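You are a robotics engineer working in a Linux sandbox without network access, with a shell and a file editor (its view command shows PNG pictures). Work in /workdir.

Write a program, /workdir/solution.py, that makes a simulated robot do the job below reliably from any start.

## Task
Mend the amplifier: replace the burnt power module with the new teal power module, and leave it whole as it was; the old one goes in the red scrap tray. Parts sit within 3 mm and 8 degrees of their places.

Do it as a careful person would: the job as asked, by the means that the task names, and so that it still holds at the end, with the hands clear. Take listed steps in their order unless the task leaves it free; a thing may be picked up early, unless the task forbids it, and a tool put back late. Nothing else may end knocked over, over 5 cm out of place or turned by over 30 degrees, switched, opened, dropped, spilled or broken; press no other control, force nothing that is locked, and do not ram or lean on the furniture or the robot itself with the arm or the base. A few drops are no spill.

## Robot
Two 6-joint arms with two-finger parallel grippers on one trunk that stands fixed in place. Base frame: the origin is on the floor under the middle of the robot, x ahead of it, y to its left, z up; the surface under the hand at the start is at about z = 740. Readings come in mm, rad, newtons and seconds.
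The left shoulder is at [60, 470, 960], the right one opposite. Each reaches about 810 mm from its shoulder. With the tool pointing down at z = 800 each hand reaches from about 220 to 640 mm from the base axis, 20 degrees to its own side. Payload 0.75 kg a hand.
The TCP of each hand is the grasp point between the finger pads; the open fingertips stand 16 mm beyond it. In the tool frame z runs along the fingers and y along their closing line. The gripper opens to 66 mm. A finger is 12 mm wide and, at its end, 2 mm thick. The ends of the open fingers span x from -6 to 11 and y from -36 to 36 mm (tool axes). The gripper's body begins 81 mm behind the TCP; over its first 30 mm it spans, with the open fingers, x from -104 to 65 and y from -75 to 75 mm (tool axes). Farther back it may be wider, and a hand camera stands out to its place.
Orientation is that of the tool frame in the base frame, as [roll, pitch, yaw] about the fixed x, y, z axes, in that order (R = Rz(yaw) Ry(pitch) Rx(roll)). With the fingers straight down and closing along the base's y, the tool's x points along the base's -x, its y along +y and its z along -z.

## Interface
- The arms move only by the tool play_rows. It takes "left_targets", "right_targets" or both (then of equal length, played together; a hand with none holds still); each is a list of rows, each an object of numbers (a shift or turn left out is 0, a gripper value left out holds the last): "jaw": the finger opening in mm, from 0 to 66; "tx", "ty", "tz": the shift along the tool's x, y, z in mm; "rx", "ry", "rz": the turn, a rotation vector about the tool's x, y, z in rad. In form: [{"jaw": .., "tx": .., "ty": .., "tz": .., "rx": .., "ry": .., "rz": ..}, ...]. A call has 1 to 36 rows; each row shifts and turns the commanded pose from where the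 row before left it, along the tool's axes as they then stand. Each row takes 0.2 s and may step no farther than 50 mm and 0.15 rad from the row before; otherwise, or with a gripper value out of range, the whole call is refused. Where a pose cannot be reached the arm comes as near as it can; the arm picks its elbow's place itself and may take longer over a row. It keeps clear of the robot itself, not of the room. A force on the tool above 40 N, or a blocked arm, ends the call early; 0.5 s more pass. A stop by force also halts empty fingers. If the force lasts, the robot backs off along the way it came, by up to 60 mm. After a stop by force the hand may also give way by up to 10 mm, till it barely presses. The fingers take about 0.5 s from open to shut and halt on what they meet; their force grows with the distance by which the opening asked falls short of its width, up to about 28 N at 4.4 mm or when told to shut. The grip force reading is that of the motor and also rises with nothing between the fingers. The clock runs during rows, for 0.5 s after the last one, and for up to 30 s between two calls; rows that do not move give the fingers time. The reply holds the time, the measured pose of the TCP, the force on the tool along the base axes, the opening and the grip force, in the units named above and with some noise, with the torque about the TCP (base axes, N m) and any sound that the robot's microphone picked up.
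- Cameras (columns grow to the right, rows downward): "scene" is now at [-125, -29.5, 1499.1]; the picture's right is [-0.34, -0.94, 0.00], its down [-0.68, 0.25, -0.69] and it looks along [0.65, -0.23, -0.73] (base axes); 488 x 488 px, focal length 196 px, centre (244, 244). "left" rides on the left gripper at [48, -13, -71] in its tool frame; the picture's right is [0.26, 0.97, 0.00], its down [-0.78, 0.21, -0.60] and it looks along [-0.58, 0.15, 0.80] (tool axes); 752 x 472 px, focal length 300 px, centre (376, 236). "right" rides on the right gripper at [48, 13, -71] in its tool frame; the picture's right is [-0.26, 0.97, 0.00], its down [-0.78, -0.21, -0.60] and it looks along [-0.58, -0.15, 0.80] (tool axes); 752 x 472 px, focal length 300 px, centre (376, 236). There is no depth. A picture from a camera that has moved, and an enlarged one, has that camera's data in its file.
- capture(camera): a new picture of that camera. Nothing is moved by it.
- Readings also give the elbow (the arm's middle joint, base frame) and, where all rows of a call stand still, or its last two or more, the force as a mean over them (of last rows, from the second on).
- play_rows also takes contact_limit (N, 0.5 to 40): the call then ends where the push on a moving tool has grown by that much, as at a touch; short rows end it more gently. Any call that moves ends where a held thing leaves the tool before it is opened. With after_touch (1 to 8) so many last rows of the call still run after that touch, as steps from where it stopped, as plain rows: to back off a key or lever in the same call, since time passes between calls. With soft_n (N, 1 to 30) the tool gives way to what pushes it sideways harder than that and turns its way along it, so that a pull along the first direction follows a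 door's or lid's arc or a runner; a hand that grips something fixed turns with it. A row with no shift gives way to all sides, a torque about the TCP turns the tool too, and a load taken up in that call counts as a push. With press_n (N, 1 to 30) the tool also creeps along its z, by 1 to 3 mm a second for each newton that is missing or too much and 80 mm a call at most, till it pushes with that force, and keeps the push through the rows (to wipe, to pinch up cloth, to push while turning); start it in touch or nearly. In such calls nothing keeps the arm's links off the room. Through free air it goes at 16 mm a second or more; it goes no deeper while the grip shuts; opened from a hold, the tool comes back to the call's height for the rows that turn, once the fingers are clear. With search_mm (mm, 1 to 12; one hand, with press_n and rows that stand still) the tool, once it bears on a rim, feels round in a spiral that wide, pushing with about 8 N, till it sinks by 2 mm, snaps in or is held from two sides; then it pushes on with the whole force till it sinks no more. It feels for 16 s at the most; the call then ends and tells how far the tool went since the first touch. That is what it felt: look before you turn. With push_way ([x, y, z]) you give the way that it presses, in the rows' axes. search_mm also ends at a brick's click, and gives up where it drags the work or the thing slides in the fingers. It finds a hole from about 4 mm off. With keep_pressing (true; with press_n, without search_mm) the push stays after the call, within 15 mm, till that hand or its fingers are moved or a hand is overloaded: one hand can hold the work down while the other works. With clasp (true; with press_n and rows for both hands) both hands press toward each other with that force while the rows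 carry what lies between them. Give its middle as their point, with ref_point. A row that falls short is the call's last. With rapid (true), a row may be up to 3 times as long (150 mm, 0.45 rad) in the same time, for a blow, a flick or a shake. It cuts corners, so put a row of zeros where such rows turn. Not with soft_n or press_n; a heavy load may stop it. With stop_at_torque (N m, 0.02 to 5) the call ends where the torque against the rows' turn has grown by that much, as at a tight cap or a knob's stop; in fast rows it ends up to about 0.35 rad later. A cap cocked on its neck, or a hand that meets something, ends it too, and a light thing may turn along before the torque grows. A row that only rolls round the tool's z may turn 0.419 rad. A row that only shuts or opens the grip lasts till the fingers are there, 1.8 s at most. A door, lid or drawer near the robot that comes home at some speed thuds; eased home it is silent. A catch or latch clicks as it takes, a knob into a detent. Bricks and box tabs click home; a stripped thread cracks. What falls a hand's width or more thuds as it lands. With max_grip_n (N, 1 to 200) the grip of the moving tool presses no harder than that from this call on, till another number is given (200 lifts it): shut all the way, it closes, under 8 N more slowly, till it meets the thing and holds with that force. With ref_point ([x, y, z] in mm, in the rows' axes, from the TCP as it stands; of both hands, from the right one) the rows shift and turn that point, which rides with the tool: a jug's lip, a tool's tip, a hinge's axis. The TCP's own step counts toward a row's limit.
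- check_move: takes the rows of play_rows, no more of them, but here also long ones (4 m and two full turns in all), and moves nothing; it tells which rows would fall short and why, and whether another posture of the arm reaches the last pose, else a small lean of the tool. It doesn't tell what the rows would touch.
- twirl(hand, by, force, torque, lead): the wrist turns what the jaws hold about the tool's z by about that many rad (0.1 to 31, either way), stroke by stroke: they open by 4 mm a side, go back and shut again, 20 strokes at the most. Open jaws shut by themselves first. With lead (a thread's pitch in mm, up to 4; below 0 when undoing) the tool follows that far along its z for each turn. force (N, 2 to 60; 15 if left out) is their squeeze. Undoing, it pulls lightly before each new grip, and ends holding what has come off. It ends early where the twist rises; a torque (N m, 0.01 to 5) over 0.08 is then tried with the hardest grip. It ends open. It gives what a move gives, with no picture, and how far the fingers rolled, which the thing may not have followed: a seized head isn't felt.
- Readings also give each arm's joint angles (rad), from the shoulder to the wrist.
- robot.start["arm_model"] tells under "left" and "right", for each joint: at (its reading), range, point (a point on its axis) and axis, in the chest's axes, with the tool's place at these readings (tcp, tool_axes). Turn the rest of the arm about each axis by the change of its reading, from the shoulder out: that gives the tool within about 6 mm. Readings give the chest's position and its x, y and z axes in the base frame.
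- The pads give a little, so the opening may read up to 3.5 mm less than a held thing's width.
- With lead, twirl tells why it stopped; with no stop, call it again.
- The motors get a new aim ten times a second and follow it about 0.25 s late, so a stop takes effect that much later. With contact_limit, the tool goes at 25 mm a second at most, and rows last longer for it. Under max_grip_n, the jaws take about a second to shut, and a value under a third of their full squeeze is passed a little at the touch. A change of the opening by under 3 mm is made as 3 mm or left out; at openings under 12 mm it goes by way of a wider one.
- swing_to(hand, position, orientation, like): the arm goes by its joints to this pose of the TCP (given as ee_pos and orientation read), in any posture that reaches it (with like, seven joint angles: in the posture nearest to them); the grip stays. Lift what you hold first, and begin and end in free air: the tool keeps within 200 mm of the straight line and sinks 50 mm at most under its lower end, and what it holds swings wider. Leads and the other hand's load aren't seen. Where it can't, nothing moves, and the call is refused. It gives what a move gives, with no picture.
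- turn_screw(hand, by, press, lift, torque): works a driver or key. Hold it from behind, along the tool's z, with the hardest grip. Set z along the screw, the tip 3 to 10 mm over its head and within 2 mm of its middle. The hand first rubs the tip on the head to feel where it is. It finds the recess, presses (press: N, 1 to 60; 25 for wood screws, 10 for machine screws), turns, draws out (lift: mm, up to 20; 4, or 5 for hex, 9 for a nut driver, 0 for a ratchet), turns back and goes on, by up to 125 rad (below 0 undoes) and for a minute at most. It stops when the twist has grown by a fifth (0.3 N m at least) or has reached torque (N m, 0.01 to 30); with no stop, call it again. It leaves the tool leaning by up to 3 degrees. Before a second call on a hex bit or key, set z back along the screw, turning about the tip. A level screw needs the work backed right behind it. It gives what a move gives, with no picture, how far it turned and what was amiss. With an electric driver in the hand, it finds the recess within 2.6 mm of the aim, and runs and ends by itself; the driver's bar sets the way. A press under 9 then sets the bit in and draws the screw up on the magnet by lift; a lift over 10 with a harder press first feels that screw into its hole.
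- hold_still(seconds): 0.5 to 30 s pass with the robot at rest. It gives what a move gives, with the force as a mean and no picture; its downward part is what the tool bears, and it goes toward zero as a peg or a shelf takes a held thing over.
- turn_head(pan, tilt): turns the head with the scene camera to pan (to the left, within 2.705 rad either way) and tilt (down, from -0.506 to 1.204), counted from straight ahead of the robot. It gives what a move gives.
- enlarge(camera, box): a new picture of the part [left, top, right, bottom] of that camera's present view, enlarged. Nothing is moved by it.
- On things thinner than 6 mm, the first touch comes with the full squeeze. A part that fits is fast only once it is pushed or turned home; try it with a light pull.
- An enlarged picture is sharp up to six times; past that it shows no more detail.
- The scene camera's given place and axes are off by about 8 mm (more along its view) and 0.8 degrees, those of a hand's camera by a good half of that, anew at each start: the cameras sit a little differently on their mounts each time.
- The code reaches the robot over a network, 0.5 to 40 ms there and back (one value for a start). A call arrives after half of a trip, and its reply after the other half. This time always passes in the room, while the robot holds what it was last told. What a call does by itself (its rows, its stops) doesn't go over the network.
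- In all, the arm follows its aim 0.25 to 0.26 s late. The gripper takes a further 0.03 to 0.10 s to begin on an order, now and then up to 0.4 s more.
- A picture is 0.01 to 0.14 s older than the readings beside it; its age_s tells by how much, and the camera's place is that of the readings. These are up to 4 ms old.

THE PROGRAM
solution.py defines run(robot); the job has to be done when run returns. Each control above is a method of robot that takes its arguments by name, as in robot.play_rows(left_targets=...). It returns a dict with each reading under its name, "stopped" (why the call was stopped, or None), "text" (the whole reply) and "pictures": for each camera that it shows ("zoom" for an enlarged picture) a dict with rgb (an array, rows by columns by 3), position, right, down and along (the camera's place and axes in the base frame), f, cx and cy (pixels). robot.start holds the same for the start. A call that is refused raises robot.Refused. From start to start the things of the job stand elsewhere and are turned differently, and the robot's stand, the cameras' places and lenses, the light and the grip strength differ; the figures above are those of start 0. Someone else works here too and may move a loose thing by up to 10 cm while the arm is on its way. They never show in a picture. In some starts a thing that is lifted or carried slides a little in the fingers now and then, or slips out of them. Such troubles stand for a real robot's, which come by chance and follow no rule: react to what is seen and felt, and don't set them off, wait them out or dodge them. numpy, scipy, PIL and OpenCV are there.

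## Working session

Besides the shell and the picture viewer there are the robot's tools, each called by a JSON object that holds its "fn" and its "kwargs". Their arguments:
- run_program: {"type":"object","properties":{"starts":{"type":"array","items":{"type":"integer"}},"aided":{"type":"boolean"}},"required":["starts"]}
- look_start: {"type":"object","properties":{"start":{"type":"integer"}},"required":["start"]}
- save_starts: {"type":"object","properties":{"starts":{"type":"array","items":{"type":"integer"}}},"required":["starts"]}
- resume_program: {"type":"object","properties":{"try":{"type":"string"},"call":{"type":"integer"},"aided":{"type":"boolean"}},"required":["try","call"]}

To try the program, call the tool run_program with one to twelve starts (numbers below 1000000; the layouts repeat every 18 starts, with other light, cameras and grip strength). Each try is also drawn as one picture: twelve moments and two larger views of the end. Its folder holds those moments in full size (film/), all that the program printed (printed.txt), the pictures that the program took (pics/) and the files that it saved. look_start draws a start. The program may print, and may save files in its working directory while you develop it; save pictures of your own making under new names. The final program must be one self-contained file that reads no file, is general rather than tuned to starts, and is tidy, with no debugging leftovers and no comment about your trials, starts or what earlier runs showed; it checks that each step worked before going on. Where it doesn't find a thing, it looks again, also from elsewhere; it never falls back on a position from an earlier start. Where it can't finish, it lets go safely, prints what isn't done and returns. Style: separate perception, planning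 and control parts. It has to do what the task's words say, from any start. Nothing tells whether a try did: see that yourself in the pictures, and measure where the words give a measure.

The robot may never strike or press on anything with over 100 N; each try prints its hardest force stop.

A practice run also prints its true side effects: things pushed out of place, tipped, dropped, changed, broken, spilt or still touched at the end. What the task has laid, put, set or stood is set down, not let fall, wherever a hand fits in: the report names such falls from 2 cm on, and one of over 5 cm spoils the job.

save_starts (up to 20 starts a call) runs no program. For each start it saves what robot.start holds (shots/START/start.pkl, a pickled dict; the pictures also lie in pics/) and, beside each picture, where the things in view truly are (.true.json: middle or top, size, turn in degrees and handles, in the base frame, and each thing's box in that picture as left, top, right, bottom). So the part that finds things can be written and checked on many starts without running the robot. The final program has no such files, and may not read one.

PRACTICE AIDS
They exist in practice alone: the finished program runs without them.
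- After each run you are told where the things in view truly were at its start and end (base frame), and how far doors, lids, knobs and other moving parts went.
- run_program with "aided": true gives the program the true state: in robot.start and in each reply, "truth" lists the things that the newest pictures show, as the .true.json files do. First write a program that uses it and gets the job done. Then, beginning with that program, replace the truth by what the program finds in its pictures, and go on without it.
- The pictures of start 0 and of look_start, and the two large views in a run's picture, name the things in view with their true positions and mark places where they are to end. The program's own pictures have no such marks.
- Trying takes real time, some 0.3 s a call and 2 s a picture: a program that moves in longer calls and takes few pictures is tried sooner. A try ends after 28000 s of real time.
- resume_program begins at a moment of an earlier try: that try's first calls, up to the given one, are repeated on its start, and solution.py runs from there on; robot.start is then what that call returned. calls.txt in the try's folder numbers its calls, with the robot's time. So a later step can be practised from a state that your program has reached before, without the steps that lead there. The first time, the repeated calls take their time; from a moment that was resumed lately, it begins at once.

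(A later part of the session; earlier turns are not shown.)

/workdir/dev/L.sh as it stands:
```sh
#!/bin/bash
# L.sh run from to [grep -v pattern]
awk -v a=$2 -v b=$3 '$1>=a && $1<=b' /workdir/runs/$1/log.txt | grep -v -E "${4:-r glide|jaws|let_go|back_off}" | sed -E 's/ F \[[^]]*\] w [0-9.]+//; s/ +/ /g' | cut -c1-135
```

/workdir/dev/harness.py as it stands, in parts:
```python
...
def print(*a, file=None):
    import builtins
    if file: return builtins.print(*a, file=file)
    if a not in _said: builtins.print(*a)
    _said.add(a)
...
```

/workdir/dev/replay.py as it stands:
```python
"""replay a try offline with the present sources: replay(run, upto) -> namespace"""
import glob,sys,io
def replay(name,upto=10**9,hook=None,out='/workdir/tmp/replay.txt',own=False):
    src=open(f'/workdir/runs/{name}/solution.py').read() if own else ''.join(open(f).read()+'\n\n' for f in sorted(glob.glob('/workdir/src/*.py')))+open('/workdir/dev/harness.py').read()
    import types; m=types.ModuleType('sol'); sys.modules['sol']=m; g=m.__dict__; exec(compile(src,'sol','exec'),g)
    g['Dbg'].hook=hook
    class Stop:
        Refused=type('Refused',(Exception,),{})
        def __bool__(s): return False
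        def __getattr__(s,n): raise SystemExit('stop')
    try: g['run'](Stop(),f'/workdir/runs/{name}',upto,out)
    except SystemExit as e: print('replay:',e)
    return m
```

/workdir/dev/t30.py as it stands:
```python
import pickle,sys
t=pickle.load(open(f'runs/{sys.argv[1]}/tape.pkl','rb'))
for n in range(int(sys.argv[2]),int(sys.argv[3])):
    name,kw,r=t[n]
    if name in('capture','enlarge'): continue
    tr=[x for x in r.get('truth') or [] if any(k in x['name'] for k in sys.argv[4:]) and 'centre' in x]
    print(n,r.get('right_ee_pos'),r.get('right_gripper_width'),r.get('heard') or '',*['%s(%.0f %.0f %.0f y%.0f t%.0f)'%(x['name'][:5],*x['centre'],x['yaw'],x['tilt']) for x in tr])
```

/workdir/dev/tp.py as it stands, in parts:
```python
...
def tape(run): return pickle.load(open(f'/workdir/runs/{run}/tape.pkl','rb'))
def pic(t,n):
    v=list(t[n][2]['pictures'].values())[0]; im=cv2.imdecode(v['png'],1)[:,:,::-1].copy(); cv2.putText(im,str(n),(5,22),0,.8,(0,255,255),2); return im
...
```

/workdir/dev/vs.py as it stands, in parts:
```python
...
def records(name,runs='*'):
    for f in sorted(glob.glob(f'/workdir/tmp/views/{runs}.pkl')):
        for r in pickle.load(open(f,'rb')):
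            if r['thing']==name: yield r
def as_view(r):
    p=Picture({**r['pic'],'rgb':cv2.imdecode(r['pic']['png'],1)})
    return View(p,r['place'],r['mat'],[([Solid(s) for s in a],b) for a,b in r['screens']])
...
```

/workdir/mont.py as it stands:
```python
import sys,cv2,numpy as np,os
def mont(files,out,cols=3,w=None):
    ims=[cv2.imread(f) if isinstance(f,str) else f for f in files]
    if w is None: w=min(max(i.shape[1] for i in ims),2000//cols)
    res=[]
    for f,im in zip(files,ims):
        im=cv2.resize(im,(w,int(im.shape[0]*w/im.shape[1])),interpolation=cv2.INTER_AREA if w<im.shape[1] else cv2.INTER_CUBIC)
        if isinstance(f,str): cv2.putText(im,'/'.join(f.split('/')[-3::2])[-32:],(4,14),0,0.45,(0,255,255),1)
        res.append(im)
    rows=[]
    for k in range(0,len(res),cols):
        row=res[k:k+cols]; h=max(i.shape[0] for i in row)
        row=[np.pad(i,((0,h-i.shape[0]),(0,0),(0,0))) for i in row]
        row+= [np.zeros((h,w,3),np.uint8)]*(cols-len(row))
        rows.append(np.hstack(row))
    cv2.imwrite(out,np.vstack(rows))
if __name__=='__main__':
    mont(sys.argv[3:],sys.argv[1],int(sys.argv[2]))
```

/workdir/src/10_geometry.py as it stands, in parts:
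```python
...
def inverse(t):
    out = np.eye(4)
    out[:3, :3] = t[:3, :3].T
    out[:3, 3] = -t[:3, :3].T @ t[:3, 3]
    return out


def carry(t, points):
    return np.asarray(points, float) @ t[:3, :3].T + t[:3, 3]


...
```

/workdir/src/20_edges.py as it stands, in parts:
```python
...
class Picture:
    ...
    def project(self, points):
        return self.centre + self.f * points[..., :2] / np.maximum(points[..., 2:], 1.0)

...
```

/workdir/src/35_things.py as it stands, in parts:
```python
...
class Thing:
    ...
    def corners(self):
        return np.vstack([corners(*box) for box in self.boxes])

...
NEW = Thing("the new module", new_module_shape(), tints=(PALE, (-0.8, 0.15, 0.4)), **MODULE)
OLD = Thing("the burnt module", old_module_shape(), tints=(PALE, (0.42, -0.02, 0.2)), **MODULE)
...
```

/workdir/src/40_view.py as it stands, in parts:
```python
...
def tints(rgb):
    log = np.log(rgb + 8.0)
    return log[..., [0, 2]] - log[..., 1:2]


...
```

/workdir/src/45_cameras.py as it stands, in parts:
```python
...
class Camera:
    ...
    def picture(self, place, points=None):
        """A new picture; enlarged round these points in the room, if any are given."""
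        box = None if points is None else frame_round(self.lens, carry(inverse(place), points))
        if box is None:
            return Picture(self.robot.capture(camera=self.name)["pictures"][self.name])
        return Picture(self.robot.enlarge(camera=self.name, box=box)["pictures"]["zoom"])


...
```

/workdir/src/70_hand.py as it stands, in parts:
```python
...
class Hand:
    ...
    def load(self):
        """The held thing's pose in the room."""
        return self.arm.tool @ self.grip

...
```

```bash
cd /workdir; dev/L.sh 027_start49 270 420 'xxxx' | grep -v -E 'lean|r settle' | head -120; PYTHONPATH=$PYTHONPATH:dev:. python3 dev/t30.py 027_start49 280 292 lid
```

```text
 270 spot amplifier [456.4 -25.1 800.1 y1.9 t0.3] (0.94, 270) 1 true(451 -30 770 y1 t0)
 270 grasp[0.0 0.4 21.9 y90.0 t15.0] w14 o28 True
 271 r glide [457.0 -26.5 835.9 y91.5 t14.7] miss -0.6 1.7 0.1 0.2 0.3 0.4
 272 spot amplifier [456.9 -25.2 800.5 y1.7 t0.2] (0.97, 172) 1 true(451 -30 770 y1 t0)
 272 observe lid
 273 r glide [356.2 -500.2 840.3 y90.3 t0.3] miss 3.4 -2.9 -1.2 -0.2 0.3 -0.3
 274 spot lid [359.6 -448.8 749.0 y-0.0 t0.3] (0.96, 440) 1 true(356 -453 756 y0 t0)
 274 pick lid
 274 grasp[0.0 0.4 21.9 y90.0 t15.0] w14 o28 True
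 274 close_on lid grasp[0.0 0.4 21.9 y90.0 t15.0] w14 o28 True
 275 r jaws [355.9 -500.7 840.3 y90.2 t0.3] miss 
 276 r glide [358.5 -457.2 805.6 y89.9 t14.7] miss 1.1 -0.4 -0.8 0.3 0.4 0.2
 277 spot lid [359.6 -449.2 749.3 y-0.1 t0.4] (0.98, 236) 1 true(356 -453 756 y0 t0)
 278 r glide [357.6 -448.6 770.2 y89.9 t14.8] miss 2.0 -0.2 1.0 0.2 -0.4 -0.0
 282 spot lid [359.7 -449.0 749.0 y-0.1 t0.2] (0.87, 212) 1 true(356 -453 756 y0 t0)
 283 r jaws [360.8 -449.9 771.0 y89.8 t15.1] miss 
 283 lift T[360.8 -449.9 771.0 y89.8 t15.1]
 284 r glide [359.4 -450.4 853.2 y90.0 t15.0] miss 1.4 0.5 0.1 0.1 0.1 -0.2
 285 grip 0.0 0.3 0.0 -0.1 -0.3 0.1 load [359.5 -450.5 831.3 y0.2 t0.3] true(356 -455 838 y0 t0)
 285 seat lid [0.0 0.0 2.0 y0.0 t0.0]
 286 !! glide Trouble('stopped in row 7 (right hand): the held thing left the tool; the commanded pose is now the measured one')
 286 recover
 286 end_brace
 286 back_off
 287 r jaws [388.7 -316.9 854.7 y90.5 t15.3] miss 
 288 r glide [390.3 -326.2 893.8 y90.6 t16.1] miss -1.4 0.1 -5.3 -0.8 1.0 0.0
 289 r glide [391.2 -327.1 895.9 y90.5 t16.1] miss -0.9 0.9 -2.1 -0.0 0.0 0.1
 290 fit lid
 290 observe lid
 291 r glide [391.3 -370.0 841.7 y90.0 t0.5] miss -2.0 -0.6 -2.6 -0.3 0.4 -0.0
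 292 spot lid [371.5 -376.7 748.9 y-1.2 t0.1] (1.0, 231) 2 true(368 -381 756 y-2 t0)
 292 pick lid
 292 grasp[0.0 0.4 21.9 y90.0 t15.0] w14 o28 True
 292 close_on lid grasp[0.0 0.4 21.9 y90.0 t15.0] w14 o28 True
 293 r jaws [390.7 -370.3 841.3 y90.1 t0.4] miss 
 294 r glide [373.1 -385.5 806.8 y89.0 t14.9] miss -1.8 0.1 -2.1 0.1 0.4 -0.2
 295 spot lid [371.7 -377.2 749.0 y-1.2 t0.3] (0.99, 235) 1 true(368 -381 756 y-2 t0)
 297 r glide [371.0 -378.6 769.9 y88.7 t14.8] miss 0.7 1.7 1.0 0.2 -0.4 0.1
 299 spot lid [371.6 -377.3 749.0 y-1.1 t0.3] (0.84, 203) 1 true(368 -381 756 y-2 t0)
 308 r jaws [370.5 -376.6 768.1 y88.9 t15.1] miss 
 308 lift T[370.5 -376.6 768.1 y88.9 t15.1]
 309 r glide [368.4 -378.7 846.9 y88.6 t15.0] miss 2.1 2.2 3.1 0.1 -0.8 0.1
 310 grip 0.1 -0.1 3.0 0.1 -0.7 0.1 load [368.1 -379.2 828.0 y-1.1 t0.6] true(365 -383 835 y-2 t1)
 310 park
 311 can_bring [570.0 -510.0 748.4 y0.0 t0.0]
 312 r glide [572.8 -507.9 793.2 y89.7 t14.8] miss -2.7 -1.6 -0.9 0.1 0.1 0.1
 313 grip 0.2 -0.1 2.8 0.1 -0.7 0.0 load [572.8 -508.5 774.1 y-0.2 t0.2] true(568 -514 780 y-1 t0)
 313 lower_onto [570.0 -510.0 748.4 y0.0 t0.0]
 319 r glide [571.1 -510.5 774.5 y89.6 t14.8] miss -1.1 1.0 -2.0 0.1 0.2 0.3
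 322 let_go
 323 back_off
 324 r jaws [570.9 -509.8 768.5 y90.0 t14.9] miss 
 325 r glide [568.1 -519.4 799.6 y90.2 t15.2] miss 3.0 0.5 2.7 -0.3 -0.6 -0.3
 325 fit lid
 325 gauge_case lid
 325 observe amplifier
 326 r glide [457.3 -80.2 875.7 y90.0 t0.4] miss -0.4 1.1 -0.2 -0.4 -0.1 0.0
 327 spot amplifier [456.6 -25.2 800.5 y1.9 t0.2] (0.93, 225) 1 true(451 -30 770 y1 t0)
 327 grasp[0.0 0.4 21.9 y90.0 t15.0] w14 o28 True
 328 r glide [456.2 -22.5 839.4 y91.9 t15.1] miss 0.3 -2.4 -2.9 -0.1 0.1 -0.0
 329 spot amplifier [456.9 -25.4 800.3 y1.8 t0.1] (0.99, 155) 1 true(451 -30 770 y1 t0)
 329 observe lid
 330 r glide [567.9 -563.3 837.4 y90.2 t0.2] miss 2.7 -0.8 1.5 -0.0 -0.2 -0.2
 331 spot lid [570.7 -510.2 749.4 y0.1 t0.4] (0.99, 378) 1 true(566 -516 756 y0 t0)
 331 pick lid
 331 grasp[0.0 0.4 21.9 y90.0 t15.0] w14 o28 True
 331 close_on lid grasp[0.0 0.4 21.9 y90.0 t15.0] w14 o28 True
 332 r jaws [568.0 -563.6 837.6 y90.2 t0.2] miss 
 333 r glide [573.6 -519.1 807.8 y90.0 t14.7] miss -2.9 0.1 -2.6 0.3 0.2 0.2
 334 spot lid [570.6 -510.3 749.9 y0.1 t0.2] (0.97, 237) 1 true(566 -516 756 y0 t0)
 337 r glide [572.5 -510.7 774.2 y90.3 t15.1] miss -1.9 0.8 -2.4 -0.1 0.1 -0.2
 344 spot lid [570.7 -510.3 749.6 y0.1 t0.3] (0.9, 212) 1 true(566 -516 756 y0 t0)
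 345 r jaws [571.0 -510.0 771.9 y90.0 t15.1] miss 
 345 lift T[571.0 -510.0 771.9 y90.0 t15.1]
 346 !! glide Trouble('stopped in row 9 (right hand): the held thing left the tool; the commanded pose is now the measured one')
 346 recover
 346 end_brace
 346 back_off
 347 r jaws [571.6 -509.2 849.7 y90.1 t15.2] miss 
 348 r glide [574.5 -516.2 896.6 y90.2 t15.6] miss -3.2 -2.2 -13.1 -0.2 1.9 0.2
 349 r glide [575.2 -516.5 900.7 y90.3 t15.5] miss -0.7 0.3 -4.1 0.1 0.3 -0.1
 350 fit lid
 350 gauge_case lid
 350 observe amplifier
 351 r glide [457.8 -79.4 874.3 y90.0 t0.2] miss -0.9 -0.0 1.0 -0.0 0.2 0.0
 352 spot amplifier [456.6 -25.0 800.1 y1.9 t0.1] (0.93, 226) 1 true(451 -30 770 y1 t0)
 352 grasp[0.0 0.4 21.9 y90.0 t15.0] w14 o28 True
 353 r glide [458.6 -23.9 840.2 y91.9 t15.1] miss -2.1 -0.8 -4.2 -0.1 0.1 0.0
 354 spot amplifier [457.1 -25.1 800.5 y1.7 t0.1] (0.99, 156) 1 true(451 -30 770 y1 t0)
 354 observe lid
 355 r glide [565.6 -560.9 835.3 y90.1 t0.5] miss 6.0 -2.5 3.8 -0.2 -0.4 -0.1
 356 spot lid [572.5 -510.8 749.4 y0.8 t0.5] (0.97, 380) 1 true(568 -517 756 y0 t0)
 356 pick lid
 356 grasp[0.0 0.4 21.9 y90.0 t15.0] w14 o28 True
 356 close_on lid grasp[0.0 0.4 21.9 y90.0 t15.0] w14 o28 True
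 357 r jaws [565.9 -561.0 835.4 y90.0 t0.5] miss 
 358 r glide [574.9 -520.7 807.7 y91.0 t14.8] miss -2.2 1.2 -2.5 0.2 0.5 -0.2
 359 spot lid [572.6 -510.8 749.8 y0.6 t0.3] (0.95, 239) 1 true(568 -517 756 y0 t0)
 361 r glide [574.1 -511.4 772.5 y90.4 t15.1] miss -1.5 0.9 -0.8 -0.1 0.1 0.2
 369 spot lid [572.3 -510.9 749.4 y0.7 t0.3] (0.88, 209) 1 true(568 -517 756 y0 t0)
 372 r jaws [572.2 -511.1 771.7 y90.4 t14.7] miss 
 372 lift T[572.2 -511.1 771.7 y90.4 t14.7]
 373 r glide [568.5 -510.8 847.0 y90.2 t14.8] miss 3.7 -0.4 6.2 -0.1 -0.9 0.0
 374 grip 0.0 0.6 -0.1 0.2 -0.0 0.0 load [568.3 -510.6 825.0 y0.4 t0.7] true(564 -517 832 y0 t1)
 374 seat lid [0.0 0.0 2.0 y0.0 t0.0]
 375 r glide [454.9 -25.6 853.3 y91.8 t14.6] miss 2.1 0.3 2.3 0.2 -0.2 -0.1
 376 r glide [456.4 -25.5 851.3 y91.7 t14.6] miss 0.6 0.2 -0.7 0.2 -0.2 -0.0
 377 grip 0.0 0.5 -0.2 0.3 -0.0 0.1 load [456.4 -25.5 829.2 y1.8 t0.3] true(456 -30 837 y1 t0)
 378 r glide [458.8 -24.3 839.2 y91.8 t15.0] miss -1.7 -0.9 -3.6 -0.2 0.3 -0.1
 386 grip 0.0 0.5 -0.2 0.2 -0.0 0.1 load [457.2 -25.4 813.2 y1.7 t0.3] true(457 -30 821 y1 t0)
 386 push_home [457.1 -25.1 802.5 y1.7 t0.0]
 396 let_go
 397 back_off
 398 r jaws [456.5 -24.0 824.2 y91.9 t14.9] miss 
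 399 r glide [458.5 -28.8 862.8 y92.0 t15.8] miss -1.7 -4.3 -4.7 -0.9 0.9 0.0
 399 fit lid
 399 observe lid
 400 r glide [454.1 -79.2 874.2 y89.9 t0.6] miss 2.9 0.3 2.6 -0.0 -0.6 0.1
 401 spot lid [456.4 -25.1 802.1 y1.9 t0.0] (1.0, 372) 1 true(457 -30 810 y1 t0)
 401 persist draw the hands back
280 [352.7, -450.7, 769.1] 28.1  ampli(356 -453 756 y-90 t0)
281 [353.6, -451.1, 769.7] 28.1  ampli(356 -453 756 y-90 t0)
283 [354.5, -452.0, 769.7] 13.1  ampli(357 -454 756 y-91 t0)
284 [353.6, -453.8, 850.8] 13.1  ampli(356 -455 838 y-90 t0)
286 [385.4, -321.8, 851.8] 0.0  ampli(368 -381 756 y-92 t0)
287 [384.8, -322.1, 852.1] 28.1  ampli(368 -381 756 y-92 t0)
288 [386.7, -331.6, 890.7] 28.1  ampli(368 -381 756 y-92 t0)
289 [387.6, -332.5, 892.8] 28.1  ampli(368 -381 756 y-92 t0)
290 [388.2, -332.7, 893.1] 28.1  ampli(368 -381 756 y-92 t0)
291 [388.3, -375.2, 840.3] 28.1  ampli(368 -381 756 y-92 t0)
```

```bash
cd /workdir; cat > dev/t40.py <<'E'
import pickle,sys
t=pickle.load(open(f'runs/{sys.argv[1]}/tape.pkl','rb'))
for n in map(int,sys.argv[2:]):
    name,kw,r=t[n]
    print(n,name,len(kw.get('right_targets',[])),r['time'],r.get('right_gripper_width'),r.get('right_grasp_force'),r.get('right_contact_force'),r.get('heard'),r['stopped'])
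E
python3 dev/t40.py 027_start49 28 29 30 31 32 33 34 35 36 283 284 286 308 309 312 345 346 372 373 375; python3 dev/t40.py 026_start37 357 358 359; grep -h 'grip ' runs/026_start37/log.txt runs/027_start49/log.txt runs/024_start3/log.txt | cut -c1-110
```

```text
28 play_rows 2 35.0 28.1 0.0 [-14.7, -14.0, 0.4] None None
29 play_rows 2 36.0 28.1 0.1 [-12.4, -12.1, 0.2] None None
30 play_rows 2 36.9 28.1 0.0 [-11.6, -12.4, 0.3] None None
31 play_rows 2 37.8 28.1 0.0 [-14.8, -15.1, 1.3] None None
357 play_rows 2 436.0 28.4 0.0 [-4.6, -0.4, 3.0] None None
358 play_rows 1 437.0 13.2 28.3 [-6.7, -0.4, 2.2] None None
359 play_rows 10 439.8 0.0 20.4 [1.6, -1.0, 0.5] None stopped in row 9 (right hand): the held thing left the tool; the commanded pose is now the measured one
  40     grip 0.0 -0.4 -1.8 -0.3 -0.0 -0.2 load [463.7 -31.0 834.2 y0.5 t0.8] true(453 -31 843 y0 t1)
  43    grip -0.0 -0.5 -1.9 -0.3 0.1 -0.2 load [441.9 -492.7 775.8 y-89.9 t0.6] true(429 -491 783 y-90 t0)
  76     grip 0.1 0.6 -0.5 0.7 -0.4 0.2 load [465.2 -58.7 819.7 y0.3 t0.2] true(454 -59 830 y0 t0)
  79    grip -0.2 0.8 -1.3 1.5 0.5 0.4 load [407.7 -348.7 767.0 y-89.5 t2.1] true(395 -349 777 y-90 t1)
 139     grip 0.0 -0.1 0.9 0.3 0.8 0.0 load [466.8 -59.2 840.2 y0.8 t0.9] true(456 -59 830 y0 t0)
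 143   grip 0.0 -0.2 1.3 -0.9 -0.6 0.1 load [535.8 -296.9 800.4 y-179.6 t2.7] true(524 -297 789 y0 t2)
 173     grip -0.1 0.2 1.0 0.5 -0.9 0.1 load [541.5 -174.6 842.8 y-69.4 t1.0] true(530 -174 832 y-70 t1)
 179    grip -0.1 0.1 1.1 0.4 -0.8 0.1 load [466.6 -57.0 801.9 y0.8 t0.1] true(456 -57 792 y1 t0)
 187    grip -0.1 0.1 1.2 0.3 -1.0 0.1 load [466.4 -57.9 785.3 y0.6 t0.6] true(455 -58 775 y0 t1)
 223     grip -0.3 -0.1 0.4 1.0 0.8 -0.0 load [397.4 -347.6 821.4 y-90.0 t1.5] true(385 -348 831 y-90 t0)
 228    grip -0.0 -0.3 1.2 0.1 0.0 -0.1 load [467.3 -56.9 804.5 y0.8 t1.1] true(456 -57 814 y0 t1)
 238    grip -0.0 -0.3 1.2 0.1 0.1 -0.1 load [466.2 -57.4 788.3 y0.7 t0.3] true(455 -58 798 y0 t0)
 273     grip 0.0 0.1 0.4 0.7 -0.2 -0.0 load [438.8 -487.8 832.2 y-90.0 t0.5] true(427 -487 839 y-90 t0)
 276    grip 0.0 0.1 0.4 0.7 -0.2 0.0 load [384.9 -359.3 774.1 y-90.0 t0.2] true(372 -359 781 y-90 t0)
 300     grip 0.0 -0.3 -0.9 0.1 -0.1 0.0 load [373.9 -360.4 827.4 y-90.0 t0.6] true(362 -361 835 y-90 t1)
 303    grip 0.0 -0.3 -0.7 0.0 -0.2 0.0 load [383.1 -550.8 775.7 y-89.8 t0.6] true(371 -549 783 y-90 t0)
 329     grip -0.1 0.6 1.1 0.8 0.1 -0.0 load [375.7 -549.6 829.4 y-90.0 t0.1] true(364 -549 836 y-90 t0)
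 332    grip 0.0 0.7 -3.7 0.7 0.0 -0.1 load [392.9 -409.3 768.3 y-0.1 t0.4] true(381 -409 776 y0 t0)
 385     grip 0.1 -0.6 0.3 0.5 -0.5 -0.0 load [383.5 -412.6 828.5 y-0.8 t0.7] true(371 -412 835 y-1 t0)
 388    grip 0.2 0.0 0.1 0.4 -0.5 0.1 load [465.3 -28.6 826.7 y0.4 t0.4] true(454 -29 835 y0 t0)
 398    grip 0.2 0.0 0.1 0.4 -0.5 0.0 load [467.2 -30.7 813.2 y0.4 t0.5] true(456 -31 822 y0 t0)
  61     grip 0.2 -0.1 1.2 2.5 -0.5 0.2 load [454.6 -22.7 836.4 y-0.1 t1.9] true(455 -28 845 y-1 t2)
  64    grip 0.1 -0.1 1.2 2.4 -0.4 0.2 load [365.7 -451.5 776.6 y0.1 t0.6] true(362 -456 784 y0 t0)
  95     grip 0.1 -0.4 0.7 0.2 -0.7 -0.1 load [455.7 -55.0 819.4 y0.3 t0.5] true(455 -60 829 y0 t0)
  98    grip 0.2 -0.4 0.5 0.4 -0.9 -0.1 load [496.1 -468.1 769.7 y0.1 t0.9] true(493 -473 778 y0 t1)
 158     grip 0.1 -0.4 -0.6 -0.3 1.7 -0.0 load [455.3 -53.0 839.9 y1.0 t1.7] true(455 -57 829 y1 t1)
 162   grip 0.2 -0.5 -0.7 -1.0 2.5 0.0 load [526.1 -292.8 803.3 y-179.6 t0.7] true(524 -298 792 y0 t2)
 201     grip -0.1 0.1 1.6 0.7 -0.5 0.2 load [398.3 -167.8 843.8 y-35.5 t12.5] true(396 -174 833 y-36 t13)
 204    grip -0.1 0.1 1.6 0.7 -0.8 0.1 load [458.5 -51.3 801.0 y1.8 t0.3] true(458 -56 790 y1 t0)
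 214    grip -0.1 0.1 1.7 0.7 -0.8 0.0 load [458.5 -52.1 785.3 y1.9 t0.5] true(458 -57 774 y1 t1)
 244     grip 0.3 -0.1 1.0 -0.0 -1.0 -0.1 load [488.5 -466.8 824.4 y-0.4 t0.5] true(485 -472 833 y-1 t1)
 247    grip -0.0 -0.3 -1.0 0.0 -0.1 -0.0 load [459.5 -51.4 799.1 y1.9 t0.5] true(460 -56 808 y1 t1)
 252    grip -0.0 -0.3 -1.0 0.1 -0.1 -0.0 load [459.2 -51.7 789.4 y1.9 t0.3] true(459 -56 799 y1 t0)
 285     grip 0.0 0.3 0.0 -0.1 -0.3 0.1 load [359.5 -450.5 831.3 y0.2 t0.3] true(356 -455 838 y0 t0)
 310     grip 0.1 -0.1 3.0 0.1 -0.7 0.1 load [368.1 -379.2 828.0 y-1.1 t0.6] true(365 -383 835 y-2 t1)
 313    grip 0.2 -0.1 2.8 0.1 -0.7 0.0 load [572.8 -508.5 774.1 y-0.2 t0.2] true(568 -514 780 y-1 t0)
 374     grip 0.0 0.6 -0.1 0.2 -0.0 0.0 load [568.3 -510.6 825.0 y0.4 t0.7] true(564 -517 832 y0 t1)
 377    grip 0.0 0.5 -0.2 0.3 -0.0 0.1 load [456.4 -25.5 829.2 y1.8 t0.3] true(456 -30 837 y1 t0)
 386    grip 0.0 0.5 -0.2 0.2 -0.0 0.1 load [457.2 -25.4 813.2 y1.7 t0.3] true(457 -30 821 y1 t0)
  34     grip 0.2 -0.5 1.6 0.0 -0.6 0.2 load [451.2 -21.1 832.5 y1.1 t1.0] true(453 -32 841 y0 t1)
  37    grip 0.2 -0.5 1.6 0.0 -0.5 0.1 load [445.8 -478.8 778.7 y-90.2 t0.8] true(437 -488 786 y89 t1)
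  67     grip 0.2 0.2 0.8 -0.1 -0.5 -0.3 load [453.1 -49.5 815.9 y1.1 t0.9] true(454 -60 826 y0 t0)
  70    grip 0.0 0.1 0.5 -1.2 -0.1 -0.1 load [392.5 -336.7 767.8 y-89.7 t0.8] true(386 -346 778 y89 t1)
 127     grip -0.1 0.3 1.5 0.2 -0.9 -0.1 load [455.9 -48.0 836.3 y1.9 t0.3] true(457 -59 826 y1 t1)
 131   grip -0.1 0.4 1.5 0.9 -0.9 0.0 load [528.6 -284.2 806.3 y1.2 t0.6] true(525 -297 795 y0 t1)
 161     grip -0.2 0.1 1.1 0.4 -1.0 -0.3 load [420.9 -153.1 840.2 y-55.6 t0.6] true(419 -164 830 y-57 t0)
 166    grip -0.2 0.1 1.1 0.2 -0.8 -0.2 load [456.6 -44.0 801.7 y2.0 t0.2] true(458 -55 791 y1 t0)
 169    grip -0.2 0.0 1.1 0.2 -0.9 -0.2 load [456.8 -45.1 785.6 y1.9 t0.2] true(458 -56 775 y1 t0)
 207     grip -0.4 0.6 -0.6 1.5 1.1 0.2 load [387.6 -340.4 820.3 y-89.3 t1.7] true(381 -350 830 y89 t1)
 212    grip 0.2 0.4 -0.1 -0.1 -0.2 -0.3 load [457.5 -45.4 804.7 y1.7 t2.1] true(458 -56 815 y1 t2)
 218    grip 0.1 0.4 0.0 -0.0 -0.2 -0.2 load [456.5 -46.1 788.0 y2.1 t0.2] true(458 -57 798 y1 t0)
 254     grip -0.0 0.1 0.6 0.2 0.0 0.2 load [437.7 -480.2 828.0 y-89.7 t0.2] true(430 -490 835 y89 t0)
 265    !! check_grip Trouble('the lid is not seen in the fingers')
 270    !! check_grip Trouble('the lid is not seen in the fingers')
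 275    !! check_grip Trouble('the lid is not seen in the fingers')
 354     grip 0.1 -0.3 1.2 0.5 -0.5 0.2 load [380.8 -392.2 827.4 y-0.4 t0.3] true(375 -402 835 y-1 t0)
 365     grip 0.1 -0.3 1.3 0.4 -0.4 0.2 load [441.9 -478.9 775.1 y-90.1 t0.2] true(433 -489 782 y89 t0)Traceback (most recent call last):
  File "/workdir/dev/t40.py", line 5, in <module>
    print(n,name,len(kw.get('right_targets',[])),r['time'],r.get('right_gripper_width'),r.get('right_grasp_force'),r.get('right_contact_force'),r.get('heard'),r['stopped'])
                                                 ~^^^^^^^^
KeyError: 'time'
```

```bash
cd /workdir; cat dev/vs.py dev/collect.py; ls tmp/views | head -40; dev/L.sh 027_start45 160 260 'r glide|jaws|let_go|back_off|lean|settle' | head -70
```

```text
from dl import *
THINGS={t.name:t for t in(NEW,OLD,SINK,LID,CASE,TRAY,CARRIER)}
def records(name,runs='*'):
    for f in sorted(glob.glob(f'/workdir/tmp/views/{runs}.pkl')):
        for r in pickle.load(open(f,'rb')):
            if r['thing']==name: yield r
def as_view(r):
    p=Picture({**r['pic'],'rgb':cv2.imdecode(r['pic']['png'],1)})
    return View(p,r['place'],r['mat'],[([Solid(s) for s in a],b) for a,b in r['screens']])
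def label(im,s): cv2.putText(im,s,(5,22),0,.8,(0,255,255),2); return im
"""collect the views of runs: tmp/views/RUN.pkl"""
import sys,glob,pickle,os,numpy as np
from multiprocessing import Pool
from replay import replay
import replay as R
def one(run):
    out=[]
    def hook(v,thing,r): pass
    import types
    src=open(f'/workdir/runs/{run}/solution.py').read()
    m=types.ModuleType('sol'); sys.modules['sol']=m; g=m.__dict__; exec(compile(src,'sol','exec'),g)
    loc=m.View.locate; seen={}
    def locate(v,thing,guess,slack,trust=None):
        f=loc(v,thing,guess,slack,trust); n=m.Dbg.tape.n; job=m.Dbg.job; key=(n,thing.name)
        if key not in seen:
            tr=m.Dbg.tape.truth.get(m.TRUE[thing.name],(0,None))
            seen[key]=dict(run=run,n=n,thing=thing.name,guess=guess,slack=slack,trust=trust,place=v.place,mat=v.mat,held=job.right.held is thing,
                screens=[([s.points for s in a],b) for a,b in v.screens],share=-1,true=tr[1] if tr[0]==n else None,pic=list(m.Dbg.tape.tape[n][2]['pictures'].values())[0],camera=m.Dbg.tape.tape[n][1]['camera'])
        if f.share>seen[key]['share']: seen[key].update(share=f.share,pose=f.pose,sure=f.sure)
        return f
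    m.View.locate=locate
    class Stop:
        Refused=type('Refused',(Exception,),{})
        def __bool__(s): return False
    try: g['run'](Stop(),f'/workdir/runs/{run}',10**9,'/dev/null')
    except SystemExit as e: pass
    pickle.dump(list(seen.values()),open(f'/workdir/tmp/views/{run}.pkl','wb')); return len(seen)
if __name__=='__main__':
    os.makedirs('/workdir/tmp/views',exist_ok=True)
    runs=[d[5:] for a in sys.argv[1:] for d in sorted(glob.glob(f'runs/{a}*'))]
    with Pool(os.cpu_count(),maxtasksperchild=1) as p: print(p.map(one,runs,1))
024_start0.pkl
024_start1.pkl
024_start13.pkl
024_start16.pkl
024_start17.pkl
024_start3.pkl
024_start8.pkl
024_start9.pkl
026_start36.pkl
026_start37.pkl
026_start38.pkl
026_start39.pkl
026_start40.pkl
026_start41.pkl
026_start42.pkl
026_start43.pkl
026_start44.pkl
026_start45.pkl
026_start46.pkl
026_start47.pkl
 161 spot new module [305.2 -344.5 760.5 y-28.9 t0.8] (1.0, 131) 1 true(314 -347 750 y-29 t0)
 165 lift T[307.2 -342.3 762.8 y60.9 t0.2]
 171 DROP ('the new module', False)
 171 !! lift Trouble('dropped')
 171 recover
 171 end_brace
 175 fit new module
 175 gauge_case new module
 175 observe amplifier
 177 spot amplifier [345.0 -26.8 800.1 y1.1 t0.1] (0.98, 214) 1 true(350 -30 770 y1 t0)
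 177 observe new module
 179 spot new module None (0.43, 131) 7 true(341 -299 750 y-33 t180)
 181 spot new module [421.6 -290.1 760.9 y0.9 t1.4] (0.79, 56) 7 true(341 -299 750 y-33 t180)
 181 look_round new module
 182 spot scrap tray [424.4 -290.0 760.1 y0.3 t0.1] (1.0, 93) 1 true(426 -300 753 y0 t0)
 182 pick new module
 182 grasp[0.0 2.8 3.0 y90.0 t0.0] w32 o46 True
 182 close_on new module grasp[0.0 2.8 3.0 y90.0 t0.0] w32 o46 True
 185 spot new module None (0.27, 67) 1 true(341 -299 750 y-33 t180)
 185 !! confirm Trouble('the new module is no longer seen where it was')
 185 recover
 185 end_brace
 187 fit new module
 187 gauge_case new module
 187 observe amplifier
 189 spot amplifier [344.9 -26.8 800.1 y1.1 t0.2] (0.99, 212) 1 true(350 -30 770 y1 t0)
 189 observe new module
 191 spot new module None (0.68, 132) 11 true(341 -299 750 y-33 t180)
 193 spot new module [419.2 -291.5 756.5 y-0.2 t0.4] (0.92, 53) 7 true(341 -299 750 y-33 t180)
 193 look_round new module
 194 spot scrap tray [416.5 -294.1 762.7 y0.3 t0.0] (1.0, 56) 1 true(426 -300 753 y0 t0)
 195 spot carrier None (0, 0) 1 true(285 -245 746 y0 t0)
 195 pick new module
 195 grasp[0.0 2.8 3.0 y90.0 t0.0] w32 o46 True
 195 close_on new module grasp[0.0 2.8 3.0 y90.0 t0.0] w32 o46 True
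 198 spot new module [416.0 -291.3 759.3 y0.2 t0.8] (0.86, 55) 1 true(341 -299 750 y-33 t180)
 201 spot new module [416.1 -291.0 759.3 y0.2 t0.1] (0.83, 55) 1 true(341 -299 750 y-33 t180)
 202 lift T[416.0 -288.3 761.2 y90.3 t0.2]
 204 !! check_grip Trouble('the new module is not seen in the fingers')
 204 recover
 204 end_brace
 206 park
 207 can_bring [590.0 -530.0 760.3 y0.0 t0.0]
 209 !! check_grip Trouble('the new module is not seen in the fingers')
 209 recover
 209 end_brace
 211 park
 212 can_bring [590.0 -550.0 760.3 y0.0 t0.0]
 214 !! check_grip Trouble('the new module is not seen in the fingers')
 214 recover
 214 end_brace
 216 park
 217 can_bring [590.0 -550.0 760.3 y0.0 t0.0]
 219 !! check_grip Trouble('the new module is not seen in the fingers')
 219 recover
 219 end_brace
 221 park
 222 can_bring [590.0 -550.0 760.3 y0.0 t0.0]
 224 !! check_grip Trouble('the new module is not seen in the fingers')
 224 recover
 224 end_brace
 226 park
 227 can_bring [590.0 -550.0 760.3 y0.0 t0.0]
 229 !! check_grip Trouble('the new module is not seen in the fingers')
 229 persist draw the hands back
 229 withdraw
 229 recover
 229 end_brace
 231 park
 232 can_bring [590.0 -550.0 760.3 y0.0 t0.0]
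```

```bash
cd /workdir; cat dev/dl.py; cat > dev/t41.py <<'E'
from vs import *
import collections
def share(v,at):
    pts=carry(inverse(v.place)@at,corners((-16,-22,-12.3),(16,22,0)))
    px=v.picture.project(pts); mask=np.zeros(v.picture.rgb.shape[:2],np.uint8)
    cv2.fillConvexPoly(mask,cv2.convexHull(px.astype(np.int32)),1)
    t=tints(v.picture.plain[mask>0])-v.mat
    return np.mean(np.linalg.norm(t-(-0.8,0.15),axis=-1)<0.4), np.mean(t[:,0]<-0.4)
ims=[]
for name in (NEW.name,OLD.name):
    out=[]
    for r in records(name):
        if r['sure']:
            v=as_view(r); s=share(v,r['pose']); out.append((*s,r['held'],r['run'],r['n'],r['camera']))
    out.sort(key=lambda o:o[1],reverse=name==OLD.name)
    print(name,len(out),np.percentile([o[1] for o in out],[0,5,50,95,100]).round(3).tolist()); 
    for o in out[:8]: print('  %.3f %.3f'%o[:2],*o[2:])
E
PYTHONPATH=$PYTHONPATH:dev:. python3 dev/t41.py
```

```text
import glob,pickle,sys,os
sys.path.insert(0,'/workdir')
from mont import mont
for _f in sorted(glob.glob('/workdir/src/*.py')): exec(compile(open(_f).read(),_f,'exec'))
np.set_printoptions(precision=2,suppress=True,linewidth=200)
def load(f):
    d=pickle.load(open(f,'rb')); p=Picture(d); p.d=d; p.name=f; return p
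def draw(p,items,k=1,gamma=1):
    im=(255*(p.rgb[:,:,::-1]/255.)**gamma).astype('u1'); im=cv2.resize(im,None,fx=k,fy=k,interpolation=cv2.INTER_CUBIC)
    for n,it in enumerate(items):
        shape,seen=it[:2]; rows=shape.visible(seen,it[2] if len(it)>2 else ())
        for u in p.project(carry(seen,rows[:,0])):
            if abs(u).max()<1e4: cv2.circle(im,(int((u[0]*k-.5)*16),int((u[1]*k-.5)*16)),12,[(0,0,255),(255,0,255),(0,255,255),(255,128,0)][n%4],-1,cv2.LINE_AA,4)
    return im
def rect(p,seen,z,x0,x1,y0,y1,res,gamma=1,grid=10,axes=(0,1,2)):
    xs=np.arange(x0,x1,res)+res/2; ys=np.arange(y0,y1,res)+res/2
    X,Y=np.meshgrid(xs,ys,indexing='ij'); P=np.zeros(X.shape+(3,)); P[...,axes[0]]=X; P[...,axes[1]]=Y; P[...,axes[2]]=z
    im=sample(p.plain,p.project(carry(seen,P)))[:,:,::-1]; im=(255*(im/255.)**gamma).astype('u1').copy()
    if grid:
        for x in range(int(np.ceil(x0/grid))*grid,int(x1),grid):
            v=int((x-x0)/res); cv2.line(im,(0,v),(12,v),(0,0,255),1); cv2.putText(im,str(x),(14,v+4),0,.4,(0,0,255),1)
            for y in range(int(np.ceil(y0/grid))*grid,int(y1),grid): cv2.circle(im,(int((y-y0)/res),v),1,(0,0,255),-1)
        for y in range(int(np.ceil(y0/grid))*grid,int(y1),grid):
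            u=int((y-y0)/res); cv2.line(im,(u,0),(u,12),(0,0,255),1); cv2.putText(im,str(y),(u-10,24),0,.4,(0,0,255),1)
    return im
def dsix(T): s=six(T); s[3:]=np.degrees(s[3:]); return s
def read_pose(r,h='right'):
    T=np.eye(4); T[:3,:3]=Rotation.from_euler('xyz',r[h+'_orientation']).as_matrix(); T[:3,3]=r[h+'_ee_pos']; return T

CAM0=np.eye(4); CAM0[:3,:3]=Rotation.from_matrix(np.array([[-0.256,0.967,0],[-0.776,-0.2055,-0.597],[-0.577,-0.153,0.802]]).T).as_matrix(); CAM0[:3,3]=[48,12.8,-70.9]
def fit_params(build,q0,obs,fixed=(),iters=4,reach=3,verbose=True,sigma=None,per_pic=False):
    """obs: list of [pictures, seen, screens, (prior)]"""
    q=dict(q0); names=[k for k in q if k not in fixed]; sigma=spread(20,5) if sigma is None else sigma
    for it in range(iters):
        cache={}
        def get(p):
            key=id(p) if per_pic else 0
            if key not in cache:
                a=(p,) if per_pic else ()
                shape=build(*a,**q); cache[key]=shape,np.stack([(build(*a,**{**q,k:q[k]+1e-5}).data[:,0]-shape.data[:,0])/1e-5 for k in names],-1),{r.tobytes():i for i,r in enumerate(shape.data)}
            return cache[key]
        H=np.eye(len(names))*1.; g=np.zeros(len(names)); shares=[]
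        for o in obs:
            prior=o[3] if len(o)>3 else o[1]
            fit=refine([(p,get(p)[0]) for p in o[0]],o[1],prior,sigma,o[2],(5,3,3)); o[1]=fit.seen; shares.append(fit.share); seen=o[1]
            Js=[];Ms=[];Ws=[]
            for p in o[0]:
                shape,D,key=get(p)
                rows=shape.visible(seen,o[2]); idx=np.array([key[r.tobytes()] for r in rows])
                pts,px,n=project_edges(p,rows,seen[:3,:3],seen[:3,3]); keep=p.inside(px,8)
                if keep.sum()<5: continue
                off,clear=find_edges(p,px[keep],n[keep],rows[keep,3],reach)
                ray=pts[keep,:2]/pts[keep,2:]; n=n[keep]
                pull=np.column_stack([n,-np.sum(n*ray,1)])*(p.f/pts[keep,2])[:,None]@seen[:3,:3]
                Js.append(np.hstack([pull,np.cross(rows[keep,0],pull),np.einsum('ni,nik->nk',pull,D[idx[keep]])])); Ms.append(off); Ws.append(clear/(1+(off/(reach/3))**2)**2)
            if not Js: continue
            J=np.vstack(Js); m=np.concatenate(Ms); w=np.concatenate(Ws)
            A=J.T*w@J; b=J.T@(w*m); A[:6,:6]+=np.diag(sigma**-2); b[:6]-=six(inverse(prior)@seen)/sigma**2; Ai=np.linalg.inv(A[:6,:6])
            H+=A[6:,6:]-A[6:,:6]@Ai@A[:6,6:]; g+=b[6:]-A[6:,:6]@Ai@b[:6]
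        st=np.linalg.solve(H,g)
        for k,s in zip(names,st): q[k]+=s
    if verbose:
        sd=np.sqrt(np.diag(np.linalg.inv(H)))
        print(' '.join(f'{k}={q[k]:.2f}({s:.2f})' for k,s in zip(names,sd))); print('shares',np.array(shares))
    return q
def calib(d):
    ps=[load(f) for f in sorted(glob.glob(d+'/p*_f.pkl'))[:3]]
    js=[p.d['read']['right_gripper_width'] for p in ps]
    f=search(ps[0],finger_shape(js[0]),inverse(CAM0)@scatter(spread(5,0.3),4000),spread(10,0.5),blur=5)
    f=refine([(p,finger_shape(j)) for p,j in zip(ps,js)],f.seen,inverse(CAM0),spread(4,.3),reaches=(5,3,3,2))
    return f.seen
def scr(p,tool): return [(finger_solids(round(p.d['read']['right_gripper_width'])),tool)]
def plot(series,title='',size=(640,400),dots=True):
    W,H=size; im=np.full((H,W,3),255,np.uint8)
    xs=np.concatenate([np.ravel(s[0]) for s in series]); ys=np.concatenate([np.ravel(s[1]) for s in series])
    x0,x1,y0,y1=xs.min(),xs.max()+1e-9,ys.min(),ys.max()+1e-9
    f=lambda x,y:(int(45+(x-x0)/(x1-x0)*(W-55)),int(H-22-(y-y0)/(y1-y0)*(H-42)))
    def ticks(a,b):
        s=10**np.floor(np.log10((b-a)/4)); s*=[k for k in(1,2,5,10) if (b-a)/(s*k)<=10][0]; return np.arange(np.ceil(a/s)*s,b,s)
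    for t in ticks(x0,x1): cv2.line(im,f(t,y0),f(t,y1),(220,)*3); cv2.putText(im,f'{t:.4g}',(f(t,y0)[0]-12,H-6),0,.38,(0,0,0))
    for t in ticks(y0,y1): cv2.line(im,f(x0,t),f(x1,t),(220,)*3); cv2.putText(im,f'{t:.4g}',(2,f(x0,t)[1]+4),0,.38,(0,0,0))
    for n,s in enumerate(series):
        c=[(200,0,0),(0,0,220),(0,150,0),(200,0,200),(0,160,200),(0,0,0)][n%6]; P=[f(x,y) for x,y in zip(*s[:2])]
        if len(s)<3: cv2.polylines(im,[np.array(P)],False,c,1,cv2.LINE_AA)
        if dots:
            for p in P: cv2.circle(im,p,2,c,-1)
    cv2.putText(im,title,(50,14),0,.5,(0,0,0)); return im
def view(f):
    p=load(f); v=View(p,p.pose,p.d.get('mat',None) if 'mat' in p.d else mat_tint(p),[(finger_solids(round(p.d['opening'])),inverse(p.d['mount']))]); v.d=p.d; v.tool=p.pose@inverse(p.d['mount']); return v

def sview(f):
    p=load(f); return View(p,p.pose,mat_tint(p))

import json
def png(f):
    return Picture({**json.load(open(f[:-3]+'json')),'rgb':cv2.imread(f)[:,:,::-1].copy()})
the new module 180 [0.0, 0.0, 0.127, 0.26, 0.494]
  0.000 0.000 False 024_start0 18 right
  0.000 0.000 False 024_start1 18 right
  0.000 0.000 False 024_start13 18 right
  0.000 0.000 False 024_start16 18 right
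  0.000 0.000 False 024_start17 18 right
  0.000 0.000 False 024_start3 18 right
  0.000 0.000 False 024_start8 18 right
  0.000 0.000 False 026_start36 18 right
the burnt module 118 [0.0, 0.0, 0.003, 0.011, 0.016]
  0.000 0.016 False 024_start16 108 right
  0.000 0.014 True 024_start13 143 right
  0.000 0.013 False 026_start38 96 right
  0.000 0.013 False 024_start16 101 right
  0.000 0.012 False 024_start16 98 right
  0.000 0.012 True 024_start17 128 right
  0.000 0.011 False 024_start0 101 right
  0.000 0.011 False 024_start13 118 right
```

```bash
cd /workdir; sed -i "s/if r\['sure'\]:/if r['sure'] and r['n']>25:/" dev/t41.py; PYTHONPATH=$PYTHONPATH:dev:. python3 dev/t41.py; python3 - <<'E'
import cv2,glob
fs=sorted(glob.glob('/workdir/runs/027_start45/pics/*'))
print([f.split('/')[-1] for f in fs if f.endswith('png')][40:60])
E
cat dev/tp.py
```

```text
the new module 164 [0.005, 0.04, 0.134, 0.27, 0.494]
  0.005 0.005 False 024_start9 165 right
  0.010 0.011 False 026_start46 150 right
  0.020 0.021 False 026_start47 156 right
  0.024 0.026 False 024_start1 150 right
  0.026 0.029 False 024_start9 170 right
  0.032 0.032 False 026_start41 147 right
  0.037 0.037 False 026_start39 153 right
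  0.038 0.039 True 026_start36 175 right
the burnt module 118 [0.0, 0.0, 0.003, 0.011, 0.016]
  0.000 0.016 False 024_start16 108 right
  0.000 0.014 True 024_start13 143 right
  0.000 0.013 False 026_start38 96 right
  0.000 0.013 False 024_start16 101 right
  0.000 0.012 False 024_start16 98 right
  0.000 0.012 True 024_start17 128 right
  0.000 0.011 False 024_start0 101 right
  0.000 0.011 False 024_start13 118 right
['172_right.png', '173_right.png', '175_right.png', '177_right.png', '178_right.png', '179_right.png', '183_zoom.png', '188_zoom.png', '206_right.png', '208_right.png', '210_right.png', '211_right.png', '215_zoom.png', '219_right.png', '221_right.png', '224_right.png', '225_right.png', '226_right.png', '229_zoom.png', '232_zoom.png']
import pickle,cv2,numpy as np
from mont import mont
def tape(run): return pickle.load(open(f'/workdir/runs/{run}/tape.pkl','rb'))
def pic(t,n):
    v=list(t[n][2]['pictures'].values())[0]; im=cv2.imdecode(v['png'],1)[:,:,::-1].copy(); cv2.putText(im,str(n),(5,22),0,.8,(0,255,255),2); return im
def pics(t): return [n for n,r in enumerate(t) if n and r[2].get('pictures')]
def scenes(t): return [n for n in pics(t) if t[n][1]['camera']=='scene']
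if __name__=='__main__':
    import sys; t=tape(sys.argv[1]); mont([pic(t,int(n)) for n in sys.argv[3:]],'/workdir/tmp/m.png',int(sys.argv[2]),min(752,1500//int(sys.argv[2])))
```

```bash
cd /workdir; cat > dev/t42.py <<'E'
from vs import *
ims=[]
def crop(r):
    v=as_view(r); px=v.picture.project(carry(inverse(v.place)@r['pose'],corners((-16,-22,-20),(16,22,0))))
    c=px.mean(0); h=np.ptp(px,axis=0).max()*.7
    M=np.array([[100/h,0,100-c[0]*100/h],[0,100/h,100-c[1]*100/h]])
    return cv2.warpAffine(v.picture.rgb,M,(200,200))
for name in (NEW.name,OLD.name):
    rs=[r for r in records(name) if r['sure'] and r['n']>25]
    if name==NEW.name: ims+=[crop(r) for r in rs if (r['run'],r['n']) in (('024_start9',165),('026_start46',150),('026_start47',156),('026_start36',175))]
    ims+=[crop(r) for r in rs[::len(rs)//10][:10 if name==NEW.name else 14]]
mont(ims,'tmp/m.png',7,200)
E
PYTHONPATH=$PYTHONPATH:dev:. python3 dev/t42.py;  PYTHONPATH=$PYTHONPATH:dev:. python3 - <<'E'
from tp import *
t=tape('027_start45'); mont([pic(t,n) for n in (179,191,198,204)],'/workdir/tmp/m2.png',2,700)
E
```

```text
(no output)
```

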